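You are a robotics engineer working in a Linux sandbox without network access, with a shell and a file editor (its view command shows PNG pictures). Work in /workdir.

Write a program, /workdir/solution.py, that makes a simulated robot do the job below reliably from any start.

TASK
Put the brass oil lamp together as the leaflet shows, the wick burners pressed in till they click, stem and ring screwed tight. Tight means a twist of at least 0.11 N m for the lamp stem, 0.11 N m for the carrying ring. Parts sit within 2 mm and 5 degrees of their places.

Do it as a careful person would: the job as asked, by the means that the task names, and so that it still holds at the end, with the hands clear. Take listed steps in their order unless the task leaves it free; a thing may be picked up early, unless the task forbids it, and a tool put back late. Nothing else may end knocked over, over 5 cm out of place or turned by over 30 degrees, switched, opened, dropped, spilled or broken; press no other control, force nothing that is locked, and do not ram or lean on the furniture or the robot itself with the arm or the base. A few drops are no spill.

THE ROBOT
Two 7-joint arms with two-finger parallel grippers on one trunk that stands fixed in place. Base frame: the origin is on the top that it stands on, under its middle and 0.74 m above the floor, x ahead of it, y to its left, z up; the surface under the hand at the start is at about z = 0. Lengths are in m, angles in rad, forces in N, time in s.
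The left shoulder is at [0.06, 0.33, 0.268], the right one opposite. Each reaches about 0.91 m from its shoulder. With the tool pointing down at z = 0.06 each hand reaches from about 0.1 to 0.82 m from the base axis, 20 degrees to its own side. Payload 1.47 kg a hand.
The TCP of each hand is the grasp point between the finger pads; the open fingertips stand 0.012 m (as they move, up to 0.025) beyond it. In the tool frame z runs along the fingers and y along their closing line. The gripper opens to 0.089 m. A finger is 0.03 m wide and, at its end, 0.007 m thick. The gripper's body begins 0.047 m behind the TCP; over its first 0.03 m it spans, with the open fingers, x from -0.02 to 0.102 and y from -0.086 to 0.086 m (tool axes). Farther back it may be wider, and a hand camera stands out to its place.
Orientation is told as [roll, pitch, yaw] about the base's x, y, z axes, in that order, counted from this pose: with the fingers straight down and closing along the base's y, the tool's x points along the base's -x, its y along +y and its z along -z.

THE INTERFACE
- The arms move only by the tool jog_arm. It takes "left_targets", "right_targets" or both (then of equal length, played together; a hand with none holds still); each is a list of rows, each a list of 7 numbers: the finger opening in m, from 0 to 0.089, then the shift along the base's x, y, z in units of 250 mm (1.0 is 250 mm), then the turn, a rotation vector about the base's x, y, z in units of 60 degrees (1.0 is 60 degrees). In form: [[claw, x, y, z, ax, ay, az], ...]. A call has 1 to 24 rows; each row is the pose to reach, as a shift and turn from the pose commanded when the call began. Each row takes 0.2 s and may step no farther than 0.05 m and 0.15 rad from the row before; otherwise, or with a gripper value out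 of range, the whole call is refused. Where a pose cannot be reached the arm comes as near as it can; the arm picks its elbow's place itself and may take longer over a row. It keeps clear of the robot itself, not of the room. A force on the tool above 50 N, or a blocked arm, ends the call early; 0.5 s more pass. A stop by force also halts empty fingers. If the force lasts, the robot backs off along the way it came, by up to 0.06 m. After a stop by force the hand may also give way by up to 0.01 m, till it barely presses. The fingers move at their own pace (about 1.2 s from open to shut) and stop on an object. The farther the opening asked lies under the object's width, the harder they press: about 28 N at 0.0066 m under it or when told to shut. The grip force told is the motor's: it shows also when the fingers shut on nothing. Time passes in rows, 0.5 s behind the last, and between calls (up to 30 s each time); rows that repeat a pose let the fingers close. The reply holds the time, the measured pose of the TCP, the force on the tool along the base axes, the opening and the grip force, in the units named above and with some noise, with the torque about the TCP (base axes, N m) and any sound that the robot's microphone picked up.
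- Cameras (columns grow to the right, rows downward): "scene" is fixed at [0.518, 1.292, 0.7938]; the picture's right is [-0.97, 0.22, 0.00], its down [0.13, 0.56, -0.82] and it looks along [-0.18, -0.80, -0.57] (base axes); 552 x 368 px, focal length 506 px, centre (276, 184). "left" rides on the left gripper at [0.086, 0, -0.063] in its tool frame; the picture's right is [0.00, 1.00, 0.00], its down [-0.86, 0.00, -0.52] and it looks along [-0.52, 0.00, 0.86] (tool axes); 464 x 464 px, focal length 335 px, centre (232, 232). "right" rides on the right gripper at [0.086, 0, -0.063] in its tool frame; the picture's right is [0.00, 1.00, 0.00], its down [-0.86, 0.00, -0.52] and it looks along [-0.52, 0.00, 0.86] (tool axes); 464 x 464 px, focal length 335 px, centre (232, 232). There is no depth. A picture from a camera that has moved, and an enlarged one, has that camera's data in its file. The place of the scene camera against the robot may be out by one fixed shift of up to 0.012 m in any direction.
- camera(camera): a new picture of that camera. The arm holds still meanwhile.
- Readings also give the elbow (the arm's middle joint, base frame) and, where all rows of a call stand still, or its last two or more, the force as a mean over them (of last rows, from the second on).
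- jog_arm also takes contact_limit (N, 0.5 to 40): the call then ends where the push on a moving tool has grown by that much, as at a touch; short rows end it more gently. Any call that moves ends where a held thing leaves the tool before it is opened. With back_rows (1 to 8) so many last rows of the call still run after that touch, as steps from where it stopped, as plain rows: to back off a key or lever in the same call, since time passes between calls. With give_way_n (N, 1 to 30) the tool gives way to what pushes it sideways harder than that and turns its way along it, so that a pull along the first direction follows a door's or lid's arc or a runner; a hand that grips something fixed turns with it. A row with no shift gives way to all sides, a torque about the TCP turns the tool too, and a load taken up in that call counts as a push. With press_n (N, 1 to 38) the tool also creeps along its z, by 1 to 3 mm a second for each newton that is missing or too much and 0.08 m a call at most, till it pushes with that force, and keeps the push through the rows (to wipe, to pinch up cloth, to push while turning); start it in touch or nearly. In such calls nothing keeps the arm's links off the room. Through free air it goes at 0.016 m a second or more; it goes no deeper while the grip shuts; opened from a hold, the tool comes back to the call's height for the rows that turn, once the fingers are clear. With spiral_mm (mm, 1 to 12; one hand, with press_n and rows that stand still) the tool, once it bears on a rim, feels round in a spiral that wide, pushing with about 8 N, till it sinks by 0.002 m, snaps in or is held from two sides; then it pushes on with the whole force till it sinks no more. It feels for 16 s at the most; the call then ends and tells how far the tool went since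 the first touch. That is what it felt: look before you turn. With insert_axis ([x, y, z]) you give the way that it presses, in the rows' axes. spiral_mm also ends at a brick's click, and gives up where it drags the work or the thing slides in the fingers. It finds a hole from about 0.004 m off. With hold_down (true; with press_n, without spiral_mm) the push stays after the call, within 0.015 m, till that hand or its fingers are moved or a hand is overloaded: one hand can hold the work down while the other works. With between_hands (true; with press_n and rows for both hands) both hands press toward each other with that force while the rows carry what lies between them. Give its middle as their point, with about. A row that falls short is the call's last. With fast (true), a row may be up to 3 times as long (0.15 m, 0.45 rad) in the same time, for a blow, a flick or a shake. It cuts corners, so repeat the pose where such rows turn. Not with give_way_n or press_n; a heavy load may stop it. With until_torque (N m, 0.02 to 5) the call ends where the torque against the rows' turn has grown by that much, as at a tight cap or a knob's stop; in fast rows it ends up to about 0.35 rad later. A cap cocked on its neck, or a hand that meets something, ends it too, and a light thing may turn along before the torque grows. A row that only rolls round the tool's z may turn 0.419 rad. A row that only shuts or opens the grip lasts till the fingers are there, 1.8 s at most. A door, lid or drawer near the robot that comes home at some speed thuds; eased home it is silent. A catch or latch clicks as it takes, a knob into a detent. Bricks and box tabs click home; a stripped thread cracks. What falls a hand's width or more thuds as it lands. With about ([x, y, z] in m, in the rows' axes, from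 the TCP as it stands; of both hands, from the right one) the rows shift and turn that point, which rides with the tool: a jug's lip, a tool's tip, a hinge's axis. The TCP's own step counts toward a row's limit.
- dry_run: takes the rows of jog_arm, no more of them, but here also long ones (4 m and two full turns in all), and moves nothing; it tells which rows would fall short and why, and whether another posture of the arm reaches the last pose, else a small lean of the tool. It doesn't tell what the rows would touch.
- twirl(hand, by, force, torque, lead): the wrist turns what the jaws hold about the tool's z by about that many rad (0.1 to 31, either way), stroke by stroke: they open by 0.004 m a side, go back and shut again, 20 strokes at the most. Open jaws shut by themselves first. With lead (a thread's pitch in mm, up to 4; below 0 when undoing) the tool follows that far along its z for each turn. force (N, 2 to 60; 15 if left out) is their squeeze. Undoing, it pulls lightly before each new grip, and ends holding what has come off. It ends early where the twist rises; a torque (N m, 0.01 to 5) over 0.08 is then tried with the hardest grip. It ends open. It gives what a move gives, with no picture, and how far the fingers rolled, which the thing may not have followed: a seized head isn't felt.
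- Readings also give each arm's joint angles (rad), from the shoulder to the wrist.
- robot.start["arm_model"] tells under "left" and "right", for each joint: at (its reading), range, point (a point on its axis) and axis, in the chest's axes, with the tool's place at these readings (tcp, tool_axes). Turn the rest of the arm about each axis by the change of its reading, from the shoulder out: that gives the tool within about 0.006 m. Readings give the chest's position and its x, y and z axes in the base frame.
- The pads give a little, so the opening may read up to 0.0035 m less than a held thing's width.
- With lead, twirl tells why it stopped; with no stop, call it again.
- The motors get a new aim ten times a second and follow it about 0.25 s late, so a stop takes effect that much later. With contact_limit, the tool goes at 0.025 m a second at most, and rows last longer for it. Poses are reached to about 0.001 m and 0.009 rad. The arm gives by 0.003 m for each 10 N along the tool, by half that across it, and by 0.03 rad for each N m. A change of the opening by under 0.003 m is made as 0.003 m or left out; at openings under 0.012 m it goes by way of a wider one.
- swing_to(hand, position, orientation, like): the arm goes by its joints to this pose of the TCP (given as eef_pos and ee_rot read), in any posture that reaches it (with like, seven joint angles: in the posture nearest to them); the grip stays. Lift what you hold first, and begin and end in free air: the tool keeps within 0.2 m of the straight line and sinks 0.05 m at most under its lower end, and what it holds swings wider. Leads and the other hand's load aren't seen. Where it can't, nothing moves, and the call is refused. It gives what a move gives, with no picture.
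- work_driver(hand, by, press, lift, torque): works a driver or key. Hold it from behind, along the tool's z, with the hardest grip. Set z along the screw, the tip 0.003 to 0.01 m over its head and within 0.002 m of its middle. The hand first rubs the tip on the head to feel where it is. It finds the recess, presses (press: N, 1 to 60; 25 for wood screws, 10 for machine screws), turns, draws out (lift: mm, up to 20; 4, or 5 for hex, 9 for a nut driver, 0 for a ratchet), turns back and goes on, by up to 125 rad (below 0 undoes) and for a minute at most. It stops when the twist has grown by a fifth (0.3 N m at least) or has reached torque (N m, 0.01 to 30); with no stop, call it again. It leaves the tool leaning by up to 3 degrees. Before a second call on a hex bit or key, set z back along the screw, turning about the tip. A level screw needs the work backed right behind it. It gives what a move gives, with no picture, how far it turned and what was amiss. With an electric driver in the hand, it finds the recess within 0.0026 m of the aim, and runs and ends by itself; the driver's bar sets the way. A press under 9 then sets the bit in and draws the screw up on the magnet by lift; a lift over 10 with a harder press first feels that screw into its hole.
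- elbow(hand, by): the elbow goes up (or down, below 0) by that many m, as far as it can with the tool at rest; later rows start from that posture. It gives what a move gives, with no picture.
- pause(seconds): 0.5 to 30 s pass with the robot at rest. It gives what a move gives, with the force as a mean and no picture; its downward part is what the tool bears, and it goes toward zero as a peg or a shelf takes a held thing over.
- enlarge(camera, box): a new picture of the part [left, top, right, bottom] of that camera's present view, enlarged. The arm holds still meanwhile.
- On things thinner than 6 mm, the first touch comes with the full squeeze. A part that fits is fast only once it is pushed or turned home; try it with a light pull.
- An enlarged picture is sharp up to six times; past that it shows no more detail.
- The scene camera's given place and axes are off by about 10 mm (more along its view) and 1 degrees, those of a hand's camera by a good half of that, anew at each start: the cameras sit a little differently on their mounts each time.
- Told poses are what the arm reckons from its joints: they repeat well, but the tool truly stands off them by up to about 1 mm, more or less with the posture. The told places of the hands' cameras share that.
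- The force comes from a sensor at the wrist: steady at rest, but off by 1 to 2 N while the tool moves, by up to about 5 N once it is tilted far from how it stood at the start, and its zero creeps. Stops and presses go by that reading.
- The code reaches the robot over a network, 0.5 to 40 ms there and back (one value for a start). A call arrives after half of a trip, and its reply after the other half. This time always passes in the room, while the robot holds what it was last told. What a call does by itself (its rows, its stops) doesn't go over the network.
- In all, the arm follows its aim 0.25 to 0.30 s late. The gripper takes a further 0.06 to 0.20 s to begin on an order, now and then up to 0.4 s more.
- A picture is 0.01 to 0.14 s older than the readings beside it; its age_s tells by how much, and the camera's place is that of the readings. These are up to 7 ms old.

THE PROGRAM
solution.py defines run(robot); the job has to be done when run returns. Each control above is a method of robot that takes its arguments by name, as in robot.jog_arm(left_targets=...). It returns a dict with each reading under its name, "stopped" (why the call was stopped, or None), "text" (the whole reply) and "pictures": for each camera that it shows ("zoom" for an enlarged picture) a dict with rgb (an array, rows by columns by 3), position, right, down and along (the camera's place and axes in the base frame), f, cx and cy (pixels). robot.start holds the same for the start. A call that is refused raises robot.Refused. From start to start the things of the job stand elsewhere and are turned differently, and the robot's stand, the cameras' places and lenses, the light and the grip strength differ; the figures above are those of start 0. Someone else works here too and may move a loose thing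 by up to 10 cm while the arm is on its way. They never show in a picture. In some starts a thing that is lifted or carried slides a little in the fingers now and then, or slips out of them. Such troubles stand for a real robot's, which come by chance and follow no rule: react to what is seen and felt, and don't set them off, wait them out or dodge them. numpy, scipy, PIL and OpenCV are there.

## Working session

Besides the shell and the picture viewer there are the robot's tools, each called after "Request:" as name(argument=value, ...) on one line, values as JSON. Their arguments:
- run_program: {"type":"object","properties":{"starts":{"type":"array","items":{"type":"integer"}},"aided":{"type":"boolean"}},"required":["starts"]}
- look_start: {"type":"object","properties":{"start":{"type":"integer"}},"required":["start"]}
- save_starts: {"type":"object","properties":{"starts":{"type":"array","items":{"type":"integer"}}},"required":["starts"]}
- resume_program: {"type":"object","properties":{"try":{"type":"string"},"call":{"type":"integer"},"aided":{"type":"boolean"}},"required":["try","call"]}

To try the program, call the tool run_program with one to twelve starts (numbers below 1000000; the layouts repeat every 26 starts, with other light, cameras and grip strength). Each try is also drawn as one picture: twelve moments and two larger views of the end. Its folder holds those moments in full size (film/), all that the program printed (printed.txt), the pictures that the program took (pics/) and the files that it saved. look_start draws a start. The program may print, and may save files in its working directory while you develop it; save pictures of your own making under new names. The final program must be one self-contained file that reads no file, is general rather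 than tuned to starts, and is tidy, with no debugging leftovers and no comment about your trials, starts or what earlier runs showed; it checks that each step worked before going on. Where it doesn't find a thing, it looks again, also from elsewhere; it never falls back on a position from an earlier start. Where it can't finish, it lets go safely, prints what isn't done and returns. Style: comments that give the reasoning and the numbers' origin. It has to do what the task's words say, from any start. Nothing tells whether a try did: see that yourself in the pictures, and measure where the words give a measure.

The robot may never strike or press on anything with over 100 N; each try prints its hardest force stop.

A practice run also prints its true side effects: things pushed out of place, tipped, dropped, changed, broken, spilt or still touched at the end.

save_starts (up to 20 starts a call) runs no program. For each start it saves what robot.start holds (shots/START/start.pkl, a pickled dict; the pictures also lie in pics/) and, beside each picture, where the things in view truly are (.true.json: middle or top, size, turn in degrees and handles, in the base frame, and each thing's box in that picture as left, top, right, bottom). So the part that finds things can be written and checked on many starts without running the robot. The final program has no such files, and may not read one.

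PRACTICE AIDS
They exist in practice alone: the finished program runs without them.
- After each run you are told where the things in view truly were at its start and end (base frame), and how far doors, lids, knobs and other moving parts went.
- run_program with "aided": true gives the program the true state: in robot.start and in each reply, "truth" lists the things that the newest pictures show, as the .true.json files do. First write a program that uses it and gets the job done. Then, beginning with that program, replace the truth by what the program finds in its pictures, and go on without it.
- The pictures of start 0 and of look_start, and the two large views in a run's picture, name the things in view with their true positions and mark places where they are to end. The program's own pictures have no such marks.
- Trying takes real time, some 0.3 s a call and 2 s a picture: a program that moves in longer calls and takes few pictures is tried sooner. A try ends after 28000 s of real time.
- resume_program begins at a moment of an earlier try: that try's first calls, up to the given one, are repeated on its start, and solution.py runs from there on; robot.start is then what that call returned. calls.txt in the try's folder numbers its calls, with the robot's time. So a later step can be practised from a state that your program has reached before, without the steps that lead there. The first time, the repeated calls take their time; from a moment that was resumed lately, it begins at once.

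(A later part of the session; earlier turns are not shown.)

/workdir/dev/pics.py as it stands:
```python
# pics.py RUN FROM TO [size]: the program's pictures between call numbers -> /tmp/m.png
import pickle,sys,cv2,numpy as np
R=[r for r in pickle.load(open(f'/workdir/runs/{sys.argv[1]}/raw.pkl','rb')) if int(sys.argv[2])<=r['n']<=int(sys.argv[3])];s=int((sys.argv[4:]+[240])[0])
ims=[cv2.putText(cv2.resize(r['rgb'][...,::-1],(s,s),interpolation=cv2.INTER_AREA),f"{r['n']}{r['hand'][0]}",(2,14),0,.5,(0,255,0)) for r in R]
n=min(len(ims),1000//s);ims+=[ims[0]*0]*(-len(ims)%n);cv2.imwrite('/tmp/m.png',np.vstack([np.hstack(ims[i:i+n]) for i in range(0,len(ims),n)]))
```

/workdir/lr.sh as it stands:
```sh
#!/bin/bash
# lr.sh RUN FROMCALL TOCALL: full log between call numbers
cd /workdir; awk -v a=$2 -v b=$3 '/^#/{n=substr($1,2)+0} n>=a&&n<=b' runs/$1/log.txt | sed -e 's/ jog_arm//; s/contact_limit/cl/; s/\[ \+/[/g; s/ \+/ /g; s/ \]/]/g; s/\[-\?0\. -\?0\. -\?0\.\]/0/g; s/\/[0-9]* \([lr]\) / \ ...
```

```bash
cd /workdir && ./lr.sh 033_start61 322 341 enlarge; python3 dev/pics.py 033_start61 322 350 200; for s in 52 55 56 59 64 68; do echo $s; grep " 3x w0.009" runs/033_start$s/log.txt | sed 's/.*F \[\(.*\)\] M.* w\([0-9.]*\)\/\([0-9]*\)N\(.*\)/\1 \2 \3\4/' | awk '{printf "%d(%s/%s)%s", $3,$4,$5,($0~/click/?"C\n":" ")}'; done
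```

```text
#322 t530 r swing_to -> [65.8 -35.4 286.8] F [0.2 1.1 0.7] w20.8/0N dq0.02
#323 t532 r swing_to -> [176.6 68.6 207.8] F [-0.2 0.7 -0.4] w20.8/0N dq0.01
#324 t534 r swing_to -> [148.6 165.2 247.7] F [0.2 0.2 -0.7] w20.8/0N dq0.01
  F22 oil font q0.98 [197 201] [237.8 249.5 117.5] lean0.3 yaw149.3 moved [-0.5 0.4 -0.5] [-0.2 0.2 -0.3] [0s]
  F23 wick burner q0.91 [232 96] [264.6 201.1 146.4] lean0.3 yaw122.6 moved [-0.5 -0.3 0.5] [0.2 -0.1 -3.6] [0s]
 :: measure [264.1 201.3 146.2] lean0.6 yaw118.9 lamp [237. 249.4 118.] lean0.3 yaw149.3 [1s]
 :: inspect 1.1 mm high [1s]
#326 t536 l 2x w0.009 [-1. 0.4 -24.9] [0.2 0.2 -7.4] cl=4 -> [263.8 201.5 222.5] F [0.8 0.2 0.2] w9.9/0N
#328 t539 l 9x w0.009 [-0. -0. -24.4] 0 cl=4 -> [264.3 201.4 198.8] F [0.9 0.2 0.3] w9.9/0N
#329 t540 l pause  -> [264.3 201.3 199.] F [1. 0.3 0.2] w9.9/0N
#330 t542 l 9x w0.009 [-0. -0. -7.] 0 cl=2 -> [264.4 201.2 193.2] F [0.8 0.3 0.4] w9.9/0N STOP9 CONTACT; the commanded pose now lies on the row's line, as far along as th
#331 t543 l 3x w0.009 [-0. -0. -1.5] 0 -> [264.5 201.1 192.8] F [1. 0.1 1.4] w9.9/0N
#332 t544 l 3x w0.009 [-0. -0. -1.5] 0 -> [264.7 201.4 192.2] F [1. 0.1 4.1] w10.5/0N
#333 t546 l 3x w0.009 [-0. -0. -1.5] 0 -> [264.8 201.4 192.1] F [1. 0.1 6.1] w10.5/0N
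#334 t547 l 3x w0.009 [-0. -0. -1.5] 0 -> [265.4 201.1 191.9] F [0.5 1.3 7.9] w10.5/0N
#335 t548 l 3x w0.009 [-0. -0. -1.5] 0 -> [265.5 200.8 191.7] F [-0.5 2.4 11.7] w10.9/1N
#336 t550 l 3x w0.009 [-0. -0. -1.5] 0 -> [266.3 200.7 191.6] F [1.6 1.4 11.] w13.9/0N
#337 t551 l 3x w0.009 [-0. -0. -1.5] 0 -> [264.2 201.9 183.] F [0.8 0.3 0.6] w13.6/18N
#338 t554 l 14x w0.009 [0. 0. 40.] 0 -> [264.2 201.8 223.] F [0.8 0.1 -0.1] w13.6/19N
#339 t555 l 1x w0.009 [-0. -0. 10.] 0 -> [264.3 201.3 232.7] F [0.8 0.1 0.] w13.6/18N
>> burner 1: the wick burner has not clicked home
#340 t556 l 2x w0.024 0 0 -> [264.3 201.3 232.6] F [0.9 0.2 0.] w23.6/0N
CHECKPOINT freed 340
#341 t558 l swing_to -> [265.3 184.7 286.6] F [1. 0.2 0.4] w23.6/0N dq0.05
52
1(9.5/0) 4(9.5/0) 6(9.5/0) 7(10.1/1) 10(10.1/1) 11(10.1/1) 13(10.1/0) 15(10.5/1) 18(10.5/1) 19(10.5/1) 21(10.5/1) 23(10.5/1) 26(10.5/2) 28(10.5/2) 30(10.9/2) 31(10.9/2) 2(9.5/0) 4(9.5/0) 8(10.1/1) 10(10.5/1) 12(10.5/2) 16(10.5/2) 18(10.9/2) 19(13.3/0) 2(9.5/0) 5(9.5/0) 8(9.5/0) 10(10.1/1) 12(10.1/1) 15(10.1/0) 17(10.1/1) 19(10.1/1) 21(10.5/2) 55
2(9.6/0) 4(9.6/1) 7(9.9/0) 9(9.9/0) 11(9.9/0) 13(10.4/1) 2(9.1/0) 4(9.6/1) 5(9.6/0) 9(9.6/0) 11(9.6/0) 13(9.6/1) 16(9.6/1) 2(9.6/0) 4(9.6/0) 8(9.6/0) 10(9.9/1) 12(9.9/1) 14(10.4/1) 18(10.4/2) 19(10.4/2) 56
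2(9.5/0) 3(9.5/0) 6(10.0/0) 7(10.0/0) 8(10.0/1) 11(10.4/1) 12(10.4/0) 14(10.4/1) 2(9.2/0) 4(9.5/0) 8(9.5/0) 10(9.5/0) 12(10.0/0) 15(10.0/1) 2(9.5/0) 4(9.5/0) 6(9.5/0) 10(10.0/0) 12(10.0/0) 13(10.0/1) 16(10.0/1) 59
3(9.6/0) 6(9.9/1) 7(9.9/1) 9(10.6/1) 11(10.6/1) 14(10.6/0) 16(10.6/1) 19(10.9/1) 1(9.2/0) 3(9.6/1) 5(9.6/1) 9(9.6/0) 11(9.6/0) 13(9.9/1) 16(9.9/0) 17(9.9/1) 2(9.2/0) 3(9.6/0) 6(9.6/0) 7(9.6/0) 9(9.6/0) 11(9.6/0) 12(9.6/0) 13(9.9/0) 16(9.9/0) 17(9.9/0) 18(10.6/2) 64
2(8.5/0) 4(8.9/1) 8(8.9/1) 11(8.9/1) 13(9.2/1) 16(9.2/2) 18(9.2/1) 20(9.2/2) 2(8.9/0) 4(8.9/0) 7(8.9/1) 10(8.9/0) 12(9.2/0) 13(9.2/0) 15(9.2/1) 68
2(9.2/0) 4(9.2/0) 6(9.2/0) 11(9.6/1) 12(9.6/0) 14(9.6/0) 17(9.6/0) 20(10.0/0) 22(10.0/0) 25(10.0/1) 2(8.8/0) 3(9.2/0) 5(9.2/0) 8(9.2/0) 9(9.2/1) 10(9.2/0) 13(9.6/1) 15(9.6/1) 17(9.6/1) 2(8.8/0) 4(9.2/0) 7(9.2/1) 9(9.2/1) 10(9.2/0) 13(9.2/0) 15(9.6/1) 18(9.6/0) 19(9.6/0) 20(9.6/1) 22(10.0/2) 
```

View /tmp/m.png

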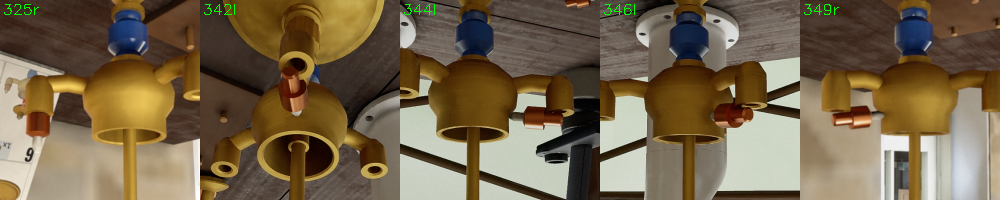

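```bash
cd /workdir && wc -l src/*.py
```

```text
   122 src/10_geometry.py
   128 src/20_parts.py
   212 src/30_arm.py
    66 src/40_world.py
   361 src/50_motion.py
   325 src/60_picture.py
   223 src/70_finding.py
   112 src/75_looking.py
   192 src/80_grips.py
   192 src/85_scout.py
   517 src/90_job.py
  2450 total
```

```bash
cd /workdir && cat src/90_job.py
```

```text
# ---------------------------------------------------------------- the job

# Heights over the table, from stacking the models: where each part's lower end belongs,
# the top of the foot's stud, and the stem's shoulder and threaded tip.
SEATS = {"stem": 0.040, "bead": 0.086, "font": 0.118, "lid": 0.162, "shield": 0.192, "ring": 0.234}
STUD, SHOULDER, TIP = 0.052, 0.234, 0.246
STANDOFF = 0.018        # a part is measured this far above what it goes on
PITCH = {"stem": 1.25 * MM, "ring": 1.0 * MM}       # M8 and M6
TIGHT = {"stem": 0.21, "ring": 0.28}                # N m: well over the 0.11 asked, as a reading may be 0.05 off
LAST_TURN = 48 * DEG    # the twist builds up over 30 degrees, and the pads may slip by 15 before they bite
HARDEST_PRESS = 42      # N: push fits take up to 35, and the arm stops itself at 50
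ATTEMPTS = 10


def rolled(q):
    """The posture with the wrist turned every way."""
    return [np.r_[q[:6], a] for a in np.arange(-3, 3, 0.5)]


def flute_grips(stem):
    """Slanted grips all round the stem's fluted part; the pads' lower corner stays 5 mm above the foot."""
    return [frame(R, stem[:3, 3] + 0.02 * EZ - R @ (0.004, 0, 0.014)) for R in (tool_axes(yaw, -39 * DEG) for yaw in YAWS)]


def plate_grips(shield):
    """Grips all along the upper rim of the shield's plate, reaching 10 mm over it."""
    return [shield @ frame(R, (0, 0.03, 0.025) - (0.037 + 0.008 * abs(R[0, 2])) * R[:, 2])
            for R in (tool_axes(yaw, pitch) for yaw, pitch in grid((0, 180), range(-75, 90, 15)) * DEG)]


def upright_tools(part, height, opening, yaws=YAWS):
    """Upright tools on the part's axis, with the fingertips at that height of the part."""
    return [frame(tool_axes(heading(part[:3, 0]) + yaw), part[:3, 3] + (height + fingertip(opening)) * EZ) for yaw in yaws]


class Job:
    def __init__(self, robot):
        readings = dict(robot.start)
        self.world = World([np.add(readings["arm_model"][hand]["point"][0], readings["chest position"]) * (1, 1, 0)
                            for hand in HANDS])
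        self.arms = left, right = [Arm(robot, hand, readings, self.world) for hand in HANDS]
        left.other, right.other = right, left
        self.scout = Scout(self.world, self.arms)
        self.built = self.scout.built
        self.taken_from = None         # where the part in the hand lay

    # -- where parts go

    def on_axis(self, height):
        return np.r_[self.world.poses["foot"][:2, 3], height]

    def round_axis(self, angle):
        """A turn about the stem, in four stages."""
        return [turned(np.eye(4), a * EZ, self.on_axis(0)) for a in np.linspace(0, angle, 5)[1:]]

    def turn_round_axis(self, arm, angle, **options):
        about = (self.on_axis(0) - arm.pose[:3, 3]) * (1, 1, 0)
        arm.jog(turn=angle * EZ, turn_step=1.5 * DEG, about=about.tolist(), **options)

    def mouths(self, name):
        """The piece of the lamp that takes the part, and the points where the two can first meet."""
        if KIT[name] is not BURNER:
            return ("foot", [self.on_axis(STUD)]) if name == "stem" else ("stem", [self.on_axis(TIP)])
        taken = [self.world.poses[n][:3, 3] for n in self.built if KIT[n] is BURNER]
        return "font", [cup for cup in apply(self.world.poses["font"], CUPS) if all(norm(cup - t) > 0.03 for t in taken)]

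    def depth(self, name):
        """How far the part goes beyond that point."""
        return SHANK if KIT[name] is BURNER else (STUD if name == "stem" else TIP) - SEATS[name]

    def goals(self, name):
        """The leaflet shows the shield's plate midway between two spouts; other parts may face any way."""
        yaws = heading(self.world.poses["font"][:3, 0]) + YAWS[::8] if name == "shield" else YAWS
        return [frame(rot(EZ * yaw), mouth - self.depth(name) * EZ) for mouth in self.mouths(name)[1] for yaw in yaws]

    # -- taking parts up

    def stagings(self, name, pose):
        """For each of a few free spots of the table, the part lying there turned every way: as it usually
        does, or much as it does at this pose."""
        shape = KIT[name]
        alike = np.abs(np.arccos(shape.rests[:, 2]) - lean(pose)).argmin()
        for spot in free_spots(self.world, name):
            for rest in sorted({0, alike}):
                poses = [shifted(T, spot) for T in resting_poses(shape, [shape.rests[rest]])]
                yaws = YAWS if lean(poses[0]) < DEG else YAWS[::24 // (shape.fold or 2)]
                yield [G for T in poses[::2 if len(poses) > 8 else 8] for G in spun(T, yaws)]

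    def plan_taking(self, name):
        """The best plan that takes the part to the lamp, or to a better place on the table if the two
        moves are much easier than the one.  Gives the plan, and whether it leads to the lamp."""
        shape, pose, grips = KIT[name], self.world.poses[name], Grips(self.arms, self.world, name)
        to_lamp = self.goals(name), self.depth(name) + 2 * STANDOFF
        direct = grips.plan(pose, *to_lamp)
        best = (direct.cost - 1.5 if direct else np.inf, direct)
        for poses in self.stagings(name, pose):
            while poses and best[0] > 3.5:
                plan = grips.plan(pose, poses, HOVER)
                if not plan or plan.cost > best[0]:
                    break
                onward = grips.plan(squared_up(shape, plan.goal), *to_lamp)
                if onward:
                    best = min(best, (max(plan.cost, onward.cost), plan), key=lambda b: b[0])
                poses = [T for T in poses if norm((T - plan.goal)[:3, 2]) > 0.8]       # try another heading
        return best[1], best[1] is direct

    def fetch(self, name):
        """Takes the part in a grip that suits the lamp, if need be by way of a better place on the table."""
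        for _ in range(3):
            self.scout.locate(name)
            plan, direct = self.plan_taking(name)
            if not plan:
                break
            arm = self.pick(name, plan)
            if direct:
                return arm
            self.put_down(arm, [plan.goal])
        raise Trouble(f"there is no way to take the {KIT[name].name}")

    def plan_aside(self, name):
        grips, pose = Grips(self.arms, self.world, name), self.world.poses[name]
        return next(filter(None, (grips.plan(pose, poses, HOVER) for poses in self.stagings(name, pose))), None)

    def clear_of_lamp(self, name):
        """Moves the part away if it would be hard to get at once the font overhangs it."""
        world = self.world
        self.empty_hands()
        if name not in world.poses or norm((world.poses[name] - world.poses["foot"])[:2, 3]) > 0.19:
            return
        lamp = [apply(frame(rot(EZ * yaw), self.on_axis(SEATS[part] + lift)), KIT[part].sparse)
                for part, lift in (("stem", 0), ("font", 0), ("font", 0.022)) for yaw in YAWS[:8:2]]
        furniture, world.furniture = world.furniture, np.vstack([world.furniture] + lamp)
        later = self.plan_aside(name)
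        world.furniture = furniture
        if not later or later.cost > 3:
            self.scout.locate(name)
            now = self.plan_aside(name)
            if now and (not later or now.cost < later.cost - 0.7):
                self.put_down(self.pick(name, now), [now.goal])

    def pick(self, name, plan):
        arm, shape, pose = plan.arm, KIT[name], self.world.poses[name]
        arm.grip(plan.width + PLAY)
        arm.travel(plan.postures)
        arm.move(shifted(pose @ inv(plan.grip), 0.8 * HOVER * EZ))
        # A last look, as the part may have been moved while the arm was on its way.
        picture = snap(arm, apply(pose, shape.sparse))
        stiffness = freedom((20, 20, 0.05), (0.02, 0.02, 0.02 if lean(pose) < 45 * DEG and not shape.fold else 20))
        fit = refine([Fit(shape.pieces, pose, stiffness, self.world.pieces([name]))], [picture], anchor=picture)
        if fit.support and (fit.quality < 0.55 or gap(fit.pose, pose)[0] > 5 * MM):
            raise Trouble(f"the {shape.name} is no longer where it was")
        tool = fit.pose @ inv(plan.grip)
        arm.move(shifted(tool, 0.035 * EZ), contact_limit=6)
        arm.check_way_down(0.035)
        free = arm.force()
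        if arm.lower(tool[2, 3] + 6 * MM, 4) > 2 * MM or arm.lower(tool[2, 3], 4, 1.5 * MM) > 3 * MM:
            raise Trouble(f"the fingers met something on their way to the {shape.name}")
        if arm.force()[2] - free[2] > 1:
            arm.jog(1.2 * MM * EZ)
        arm.grip(plan.width - 10 * MM)
        if abs(arm.width - plan.width + MM) > 3 * MM:
            raise Trouble(f"the fingers closed to {arm.width / MM:.0f} mm on the {shape.name}")
        arm.load = Load(name, shifted(plan.grip, (tool[:3, 3] - arm.pose[:3, 3]) @ tool[:3, :3] * (1, 0, 1)), plan.width)
        self.taken_from = self.world.poses.pop(name)
        arm.jog(0.02 * EZ, contact_limit=15)
        arm.withdraw()
        self.check_load(arm)
        return arm

    def check_load(self, arm):
        if not arm.holding:
            raise Trouble(f"the {KIT[arm.load.name].name} slipped out of the fingers")

    def carry(self, arm, goals, rise):
        """Brings the load above the goal that the arm can lower it to best, and gives that goal."""
        _, grip, width = arm.load
        _, i, postures = best_way([arm], self.world, [goal @ inv(grip) for goal in goals], rise, width + LET_GO, (), width)
        arm.travel(postures)
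        self.check_load(arm)
        return goals[i]

    def let_go(self, arm):
        name, grip, width = arm.load
        self.world.poses[name], arm.load = arm.pose @ grip, None
        arm.grip(width + LET_GO)
        arm.withdraw()

    def put_down(self, arm, goals):
        height = (self.carry(arm, goals, HOVER) @ inv(arm.load.grip))[2, 3]
        if arm.lower(height + 6 * MM, 4) < 2 * MM:
            arm.lower(height - 1.5 * MM, 2.5, 1.2 * MM)
        self.let_go(arm)

    # -- bringing parts to the lamp

    def line_up(self, name):
        """Ends with the part upright in a hand, a little over the point where it meets the lamp.
        Gives the arm, and the tool's pose in which the two meet."""
        arm = next((a for a in self.arms if a.load), None) or self.fetch(name)
        depth, goal = self.depth(name), None
        for _ in range(4):
            if goal is None:
                goal = self.carry(arm, self.goals(name), depth + 2 * STANDOFF)
            arm.move(shifted(goal @ inv(arm.load.grip), (depth + STANDOFF) * EZ), contact_limit=6)
            part = self.measure_load(arm)
            mouth = min(self.mouths(name)[1], key=lambda m: norm(m - part[:3, 3]))
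            goal = frame(rot(least_turn(part[:3, 2], EZ)) @ part[:3, :3], mouth - depth * EZ)
            if name == "shield":
                goal = min(self.goals(name), key=lambda g: gap(g, part)[1])
            tool = goal @ inv(arm.load.grip)
            off, askew = norm((part - goal)[:2, 3]), gap(part, goal)[1]
            if off > 0.02 or askew > 8 * DEG or not way_is_free(self.world, tool, depth, hand_boxes(arm.width), ()):
                goal = None
            elif off < 6 * MM and askew < 3 * DEG:
                arm.make_room(arm.postures_along(upward(tool, depth)[::-1]))
                arm.move(shifted(tool, (depth + STANDOFF / 2) * EZ), contact_limit=4)
                arm.check_way_down(depth + STANDOFF / 2)
                return arm, shifted(tool, depth * EZ)
        raise Trouble(f"the {KIT[name].name} could not be lined up")

    def measure_load(self, arm):
        """A part in the fingers can shift along the pads and pivot between them, but hardly otherwise."""
        name, tool = arm.load.name, arm.pose
        part, closing = tool @ arm.load.grip, tool[:3, 1]
        guesses = [shifted(turned(part, closing * angle * DEG, apply(tool, 0.018 * EZ)), -sunk * MM * EZ)
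                   for angle in (0, -12, 12, -25, 25, -40, 40) for sunk in (0, 7)]
        across = unit(np.cross(closing, part[:3, 2]))
        stiffness = freedom(8, (5 if name == "font" else 0.3, 15, 5), np.c_[across, closing, np.cross(across, closing)])
        target, mouths = self.mouths(name)
        part = self.scout.measure(arm, name, guesses, stiffness, target, min(mouths, key=lambda m: norm(m - part[:3, 3])))
        arm.load = arm.load._replace(grip=inv(tool) @ part)
        return part

    def inspect(self, name, arm=None):
        """Measures a part that was let go on the lamp; gives how far it stands above its seat."""
        pose = self.world.poses[name]
        target, mouths = self.mouths(name)
        mouth = min(mouths, key=lambda m: norm(m - pose[:3, 3]))
        point = mouth if target != "stem" else self.on_axis(min(pose[2, 3] + KIT[name].height + 0.02, TIP))
        if "lid" in self.built:        # too little is left to see of the stem
            target, point = "lid", self.on_axis(SEATS["shield"])
        guesses = spun(pose, YAWS[:24 // KIT[name].fold] if KIT[name].fold else [0])
        pose = self.world.poses[name] = self.scout.measure(arm, name, guesses, ANYHOW, target, point)
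        mouth = min(self.mouths(name)[1], key=lambda m: norm(m - pose[:3, 3]))
        if norm((pose[:3, 3] - mouth)[:2]) > 2 * MM or lean(pose) > 8 * DEG:
            raise Misplaced(f"the {KIT[name].name} is not on its place")
        if name != "font":
            self.world.poses[name] = frame(rot(EZ * heading(pose[:3, 0])), np.r_[mouth[:2], pose[2, 3]])
        return pose[2, 3] - SEATS.get(name, mouth[2] - SHANK)

    def is_down(self, name):
        """A height from pictures may be 1.5 mm off, while a part that hangs on an edge or on the start of
        its thread stands at least 4 mm too high.  Before that is believed, it is seen from elsewhere."""
        for _ in range(3):
            with suppress(Misplaced):
                if self.inspect(name) < 2 * MM:
                    return True
            for arm in self.arms:
                arm.shun()
        return False

    def enter(self, name, least, most):
        """Lowers the part into or over its mate, by between least and most.  Where it bears on an edge
        instead, it is lifted off and tried again all round, within the arm's error.
        Gives the arm, and the tool's height at which the two met."""
        arm, meeting = self.line_up(name)
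        height, first = 2 * MM, arm.dice.uniform(0, np.pi / 2)
        for aside in [0, 0] + [0.8 * MM * level(first + yaw) for yaw in YAWS[::6]]:
            arm.zero_in(shifted(meeting, aside + height * EZ))
            left = arm.lower(meeting[2, 3] - most, 3, MM)
            self.check_load(arm)
            if left < most - least:
                return arm, meeting[2, 3]
            height = left - most + 2.5 * MM
        raise Trouble(f"the {KIT[name].name} did not go in")

    def is_started(self, name):
        """Whether an earlier attempt left the part on the lamp, or it fell into place."""
        pose = self.world.poses.get(name)
        if pose is None or min(norm((pose[:3, 3] - mouth)[:2]) for mouth in self.mouths(name)[1]) > 5 * MM:
            return False
        with suppress(Misplaced):
            self.inspect(name)
            return True
        return False

    def reach_for(self, name, tools, opening, shut_to=None, stroke=()):
        """Brings an empty hand down to a part on the lamp; tools gives the poses to choose from,
        for the part's pose.  Gives the arm."""
        arm, i, postures = best_way(self.arms, self.world, tools(self.world.poses[name]), 0.05,
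                                    opening, [name], shut_to, stroke)
        arm.grip(opening)
        arm.travel(postures)
        arm.at_work = True
        self.inspect(name, arm)
        tool = min(tools(self.world.poses[name]), key=lambda T: gap(T, arm.pose)[1])
        arm.make_room(postures)
        arm.zero_in(shifted(tool, 0.025 * EZ))
        arm.check_way_down(0.025)
        if arm.lower(tool[2, 3], 4, 3 * MM) > 2 * MM:
            raise Trouble(f"the fingers met something on their way to the {KIT[name].name}")
        return arm

    # -- the steps

    def thread_on(self, name):
        """Bead, font, lid and shield are guided down the stem till they rest on what is below."""
        if self.is_started(name) and self.is_down(name):
            return
        arm, meeting = self.enter(name, TIP - SHOULDER + 4 * MM, TIP - SHOULDER + 6 * MM)
        seated = meeting - self.depth(name)
        if arm.lower(seated + 4 * MM, 8) > 2 * MM:
            raise Trouble(f"the {KIT[name].name} jammed on the stem")
        arm.lower(seated - 2 * MM, 2.5, 0.8 * MM)
        self.let_go(arm)
        if not self.is_down(name):
            raise Trouble(f"the {KIT[name].name} does not sit right")

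    def set_shield(self, name):
        if len(self.scout.free_arms) == 2:
            self.inspect("font")       # for the way its spouts point
        self.thread_on(name)
        self.aim_shield()

    def shield_error(self):
        """The turn that would bring its plate midway between two spouts, by the last measurements."""
        return wrap(heading(self.world.poses["font"][:3, 0]) - heading(self.world.poses["shield"][:3, 0]), 120 * DEG)

    def aim_shield(self):
        """Turns it on the stem, by its plate, if two measurements agree that it is off."""
        if abs(self.shield_error()) > 2.5 * DEG:
            self.inspect("font")
            self.inspect("shield")
        if abs(self.shield_error()) > 2.5 * DEG:
            stroke = self.round_axis(self.shield_error())
            arm = self.reach_for("shield", plate_grips, 0.014, 0.003, stroke)
            arm.grip(0)
            self.turn_round_axis(arm, self.shield_error(), contact_limit=4)
            self.world.poses["shield"] = self.round_axis(self.shield_error())[-1] @ self.world.poses["shield"]
            arm.grip(0.014)
            arm.withdraw()
            self.inspect("shield")
        if abs(self.shield_error()) > 3.5 * DEG:
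            raise Trouble("the light shield faces the wrong way")

    def press_in(self, name):
        """A burner drops into its cup but for the last millimetre.  Then the fingertips push on its
        shoulder, either side of the wick, till it clicks."""
        if not self.is_started(name):
            self.let_go(self.enter(name, SHANK - 4 * MM, SHANK)[0])
        arm = self.reach_for(name, lambda burner: upright_tools(burner, 0.027, 0.0095), 0.0095)
        free, clicks = arm.force()[2], arm.clicks
        arm.lower(arm.pose[2, 3] - 7 * MM, 2, 0.8 * MM)
        touch = arm.pose
        for _ in range(24):
            arm.jog(-1.5 * MM * EZ, rest=2)
            push = arm.reading("mean force")[2] - free
            if arm.clicks > clicks or push > HARDEST_PRESS or gap(arm.pose, touch)[0] > 8 * MM:
                break
        arm.jog(0.04 * EZ, step=3 * MM)
        arm.withdraw()
        # One that stays silent under the hardest push, and stands flush, had clicked before.
        if not ((arm.clicks > clicks or push > HARDEST_PRESS) and self.is_down(name)):
            raise Trouble("the wick burner has not clicked home")

    def run_down(self, name, height, speed):
        """Sets the stem or ring on its thread, takes it from above with the fingertips at that height,
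        and turns it by half turns till it stiffens.  Gives the arm, its open fingers round the part."""
        if not self.is_started(name):
            self.let_go(self.enter(name, 4.5 * MM, 10 * MM)[0])
        yaws = YAWS[::12] if name == "ring" else YAWS
        arm = self.reach_for(name, lambda part: upright_tools(part, height, 0.008, yaws), 0.03, 0.008)
        arm.make_room(rolled(arm.q))
        clockwise = -np.sign(arm.kin.jacobian(arm.kin.links(arm.q))[0, 5, 6])
        for _ in range(12):            # either thread is four turns long
            stroke = np.pi / 2 - clockwise * arm.q[6]
            if stroke > 0:
                arm.grip(0)
                if abs(arm.width - 0.008) > 3 * MM:
                    raise Trouble(f"the fingers closed to {arm.width / MM:.0f} mm on the {KIT[name].name}")
                if arm.jog(-PITCH[name] * stroke / (2 * np.pi) * EZ, -stroke * EZ, turn_step=speed, until_torque=0.08)["stopped"]:
                    break
            arm.grip(0.056 if name == "ring" else 0.02)       # wide enough to pass round the ring's loop
            arm.jog(turn=np.pi * EZ, turn_step=0.4)
        arm.grip(0.02)
        return arm

    def tighten(self, arm, name):
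        """Grips and turns in small steps till the twist stands at TIGHT.  The hand presses down with
        some 5 N meanwhile, so that the foot does not turn on the table.  Tells whether it got there."""
        axis = self.on_axis(0)
        free = arm.twist(axis)
        arm.grip(0)
        arm.jog(-2 * MM * EZ)
        turned_by, twist = 0, 0
        while turned_by < LAST_TURN and twist < TIGHT[name]:
            step = (3 if twist < 0.12 else 1.5) * DEG
            self.turn_round_axis(arm, -step)
            turned_by, twist = turned_by + step, arm.twist(axis) - free
        arm.grip(arm.width + PLAY)
        arm.withdraw()
        return twist >= TIGHT[name]

    def screw_in_stem(self, name):
        """The pads slip on the thin rod at 0.1 N m, so the last twist is given on the fluted part.
        If no hand gets there, it is left to the ring, whose twist goes through the stem's thread too."""
        self.run_down(name, 0.168, 0.3).withdraw()
        if not self.is_down(name):
            raise Trouble("the lamp stem is not screwed down")
        for _ in range(3):
            with suppress(NoWay):
                if self.tighten(self.reach_for(name, flute_grips, 0.04, 0.025, self.round_axis(-LAST_TURN)), name):
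                    return
                raise Trouble("the lamp stem is not tight")
            self.free_hands()

    def screw_on_ring(self, name):
        if not self.tighten(self.run_down(name, 0.042, 0.1), name):
            raise Trouble("the carrying ring is not tight")
        if not self.is_down(name):
            raise Trouble("the carrying ring is not screwed down")

    def check_shield(self, name):
        """The stem may have taken it or the font along while the ring was tightened."""
        self.inspect("font")
        self.inspect(name)
        self.aim_shield()

    # -- the whole job

    def set_aside(self, arm):
        """Puts the load on a free spot of the table, else back where it lay."""
        for goals in [*self.stagings(arm.load.name, self.taken_from), [self.taken_from]]:
            with suppress(NoWay):
                return self.put_down(arm, goals)

    def free_hands(self):
        """After trouble: notes a lost part, lets go of anything that is not carried, and backs off."""
        for arm in self.arms:
            if arm.load and not arm.holding:
                (name, grip, _), arm.load = arm.load, None
                self.scout.last_seen[name] = place = apply(arm.pose, grip[:3, 3])
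                seat = min(self.goals(name), key=lambda goal: gap(goal, arm.pose @ grip))
                if norm((seat[:3, 3] - place)[:2]) < 0.02:
                    self.world.poses[name] = seat
            if not arm.load and arm.reading("finger_force") > 5:
                arm.grip(arm.width + PLAY)
            arm.shun()
            arm.withdraw()

    def empty_hands(self):
        for arm in self.arms:
            if arm.load:
                self.set_aside(arm)

    def persist(self, name, step, attempts=ATTEMPTS):
        """Tries a step till it works.  After every third failure, the table is looked over afresh."""
        trouble = None
        for arm in self.arms:
            arm.aim, arm.shunned = None, []
        for attempt in range(attempts):
            try:
                if trouble:
                    self.free_hands()
                    if isinstance(trouble, LampLost) or attempt % 3 == 0:
                        self.scout.locate_lamp()
                    if attempt % 3 == 0:
                        self.start_afresh(name)
                return step(name)
            except Trouble as error:
                trouble = error
                print(f"{name}: {trouble}")
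        raise trouble

    def start_afresh(self, name):
        for other in KIT:
            if other != name and other not in self.built:
                with suppress(Trouble):
                    self.scout.locate(other)
        self.empty_hands()

    def assemble(self):
        self.scout.survey()
        for name in [n for n in self.world.poses if n not in ("foot", "stem")]:
            try:
                self.persist(name, self.clear_of_lamp, 3)
            except Trouble:
                self.free_hands()
                self.empty_hands()
        for name, step in (("stem", self.screw_in_stem), ("bead", self.thread_on), ("font", self.thread_on),
                           ("burner 1", self.press_in), ("burner 2", self.press_in), ("burner 3", self.press_in),
                           ("lid", self.thread_on), ("shield", self.set_shield), ("ring", self.screw_on_ring)):
            self.persist(name, step)
            self.built.append(name)
            if name in SEATS:          # known better from the parts' sizes than from pictures
                self.world.poses[name][2, 3] = SEATS[name]
        self.persist("shield", self.check_shield, 3)

    def stand_clear(self):
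        self.free_hands()
        self.empty_hands()
        for arm in self.arms:
            if arm.parkings:
                with suppress(NoWay):
                    arm.go(arm.parkings[0][0])


def run(robot):
    job = Job(robot)
    try:
        job.assemble()
        print("The lamp is assembled.")
    except Trouble as trouble:
        print(f"Stopped, because {trouble}.  Not mounted: {', '.join(n for n in KIT if n not in job.built) or 'nothing'}.")
    with suppress(Trouble):
        job.stand_clear()
```

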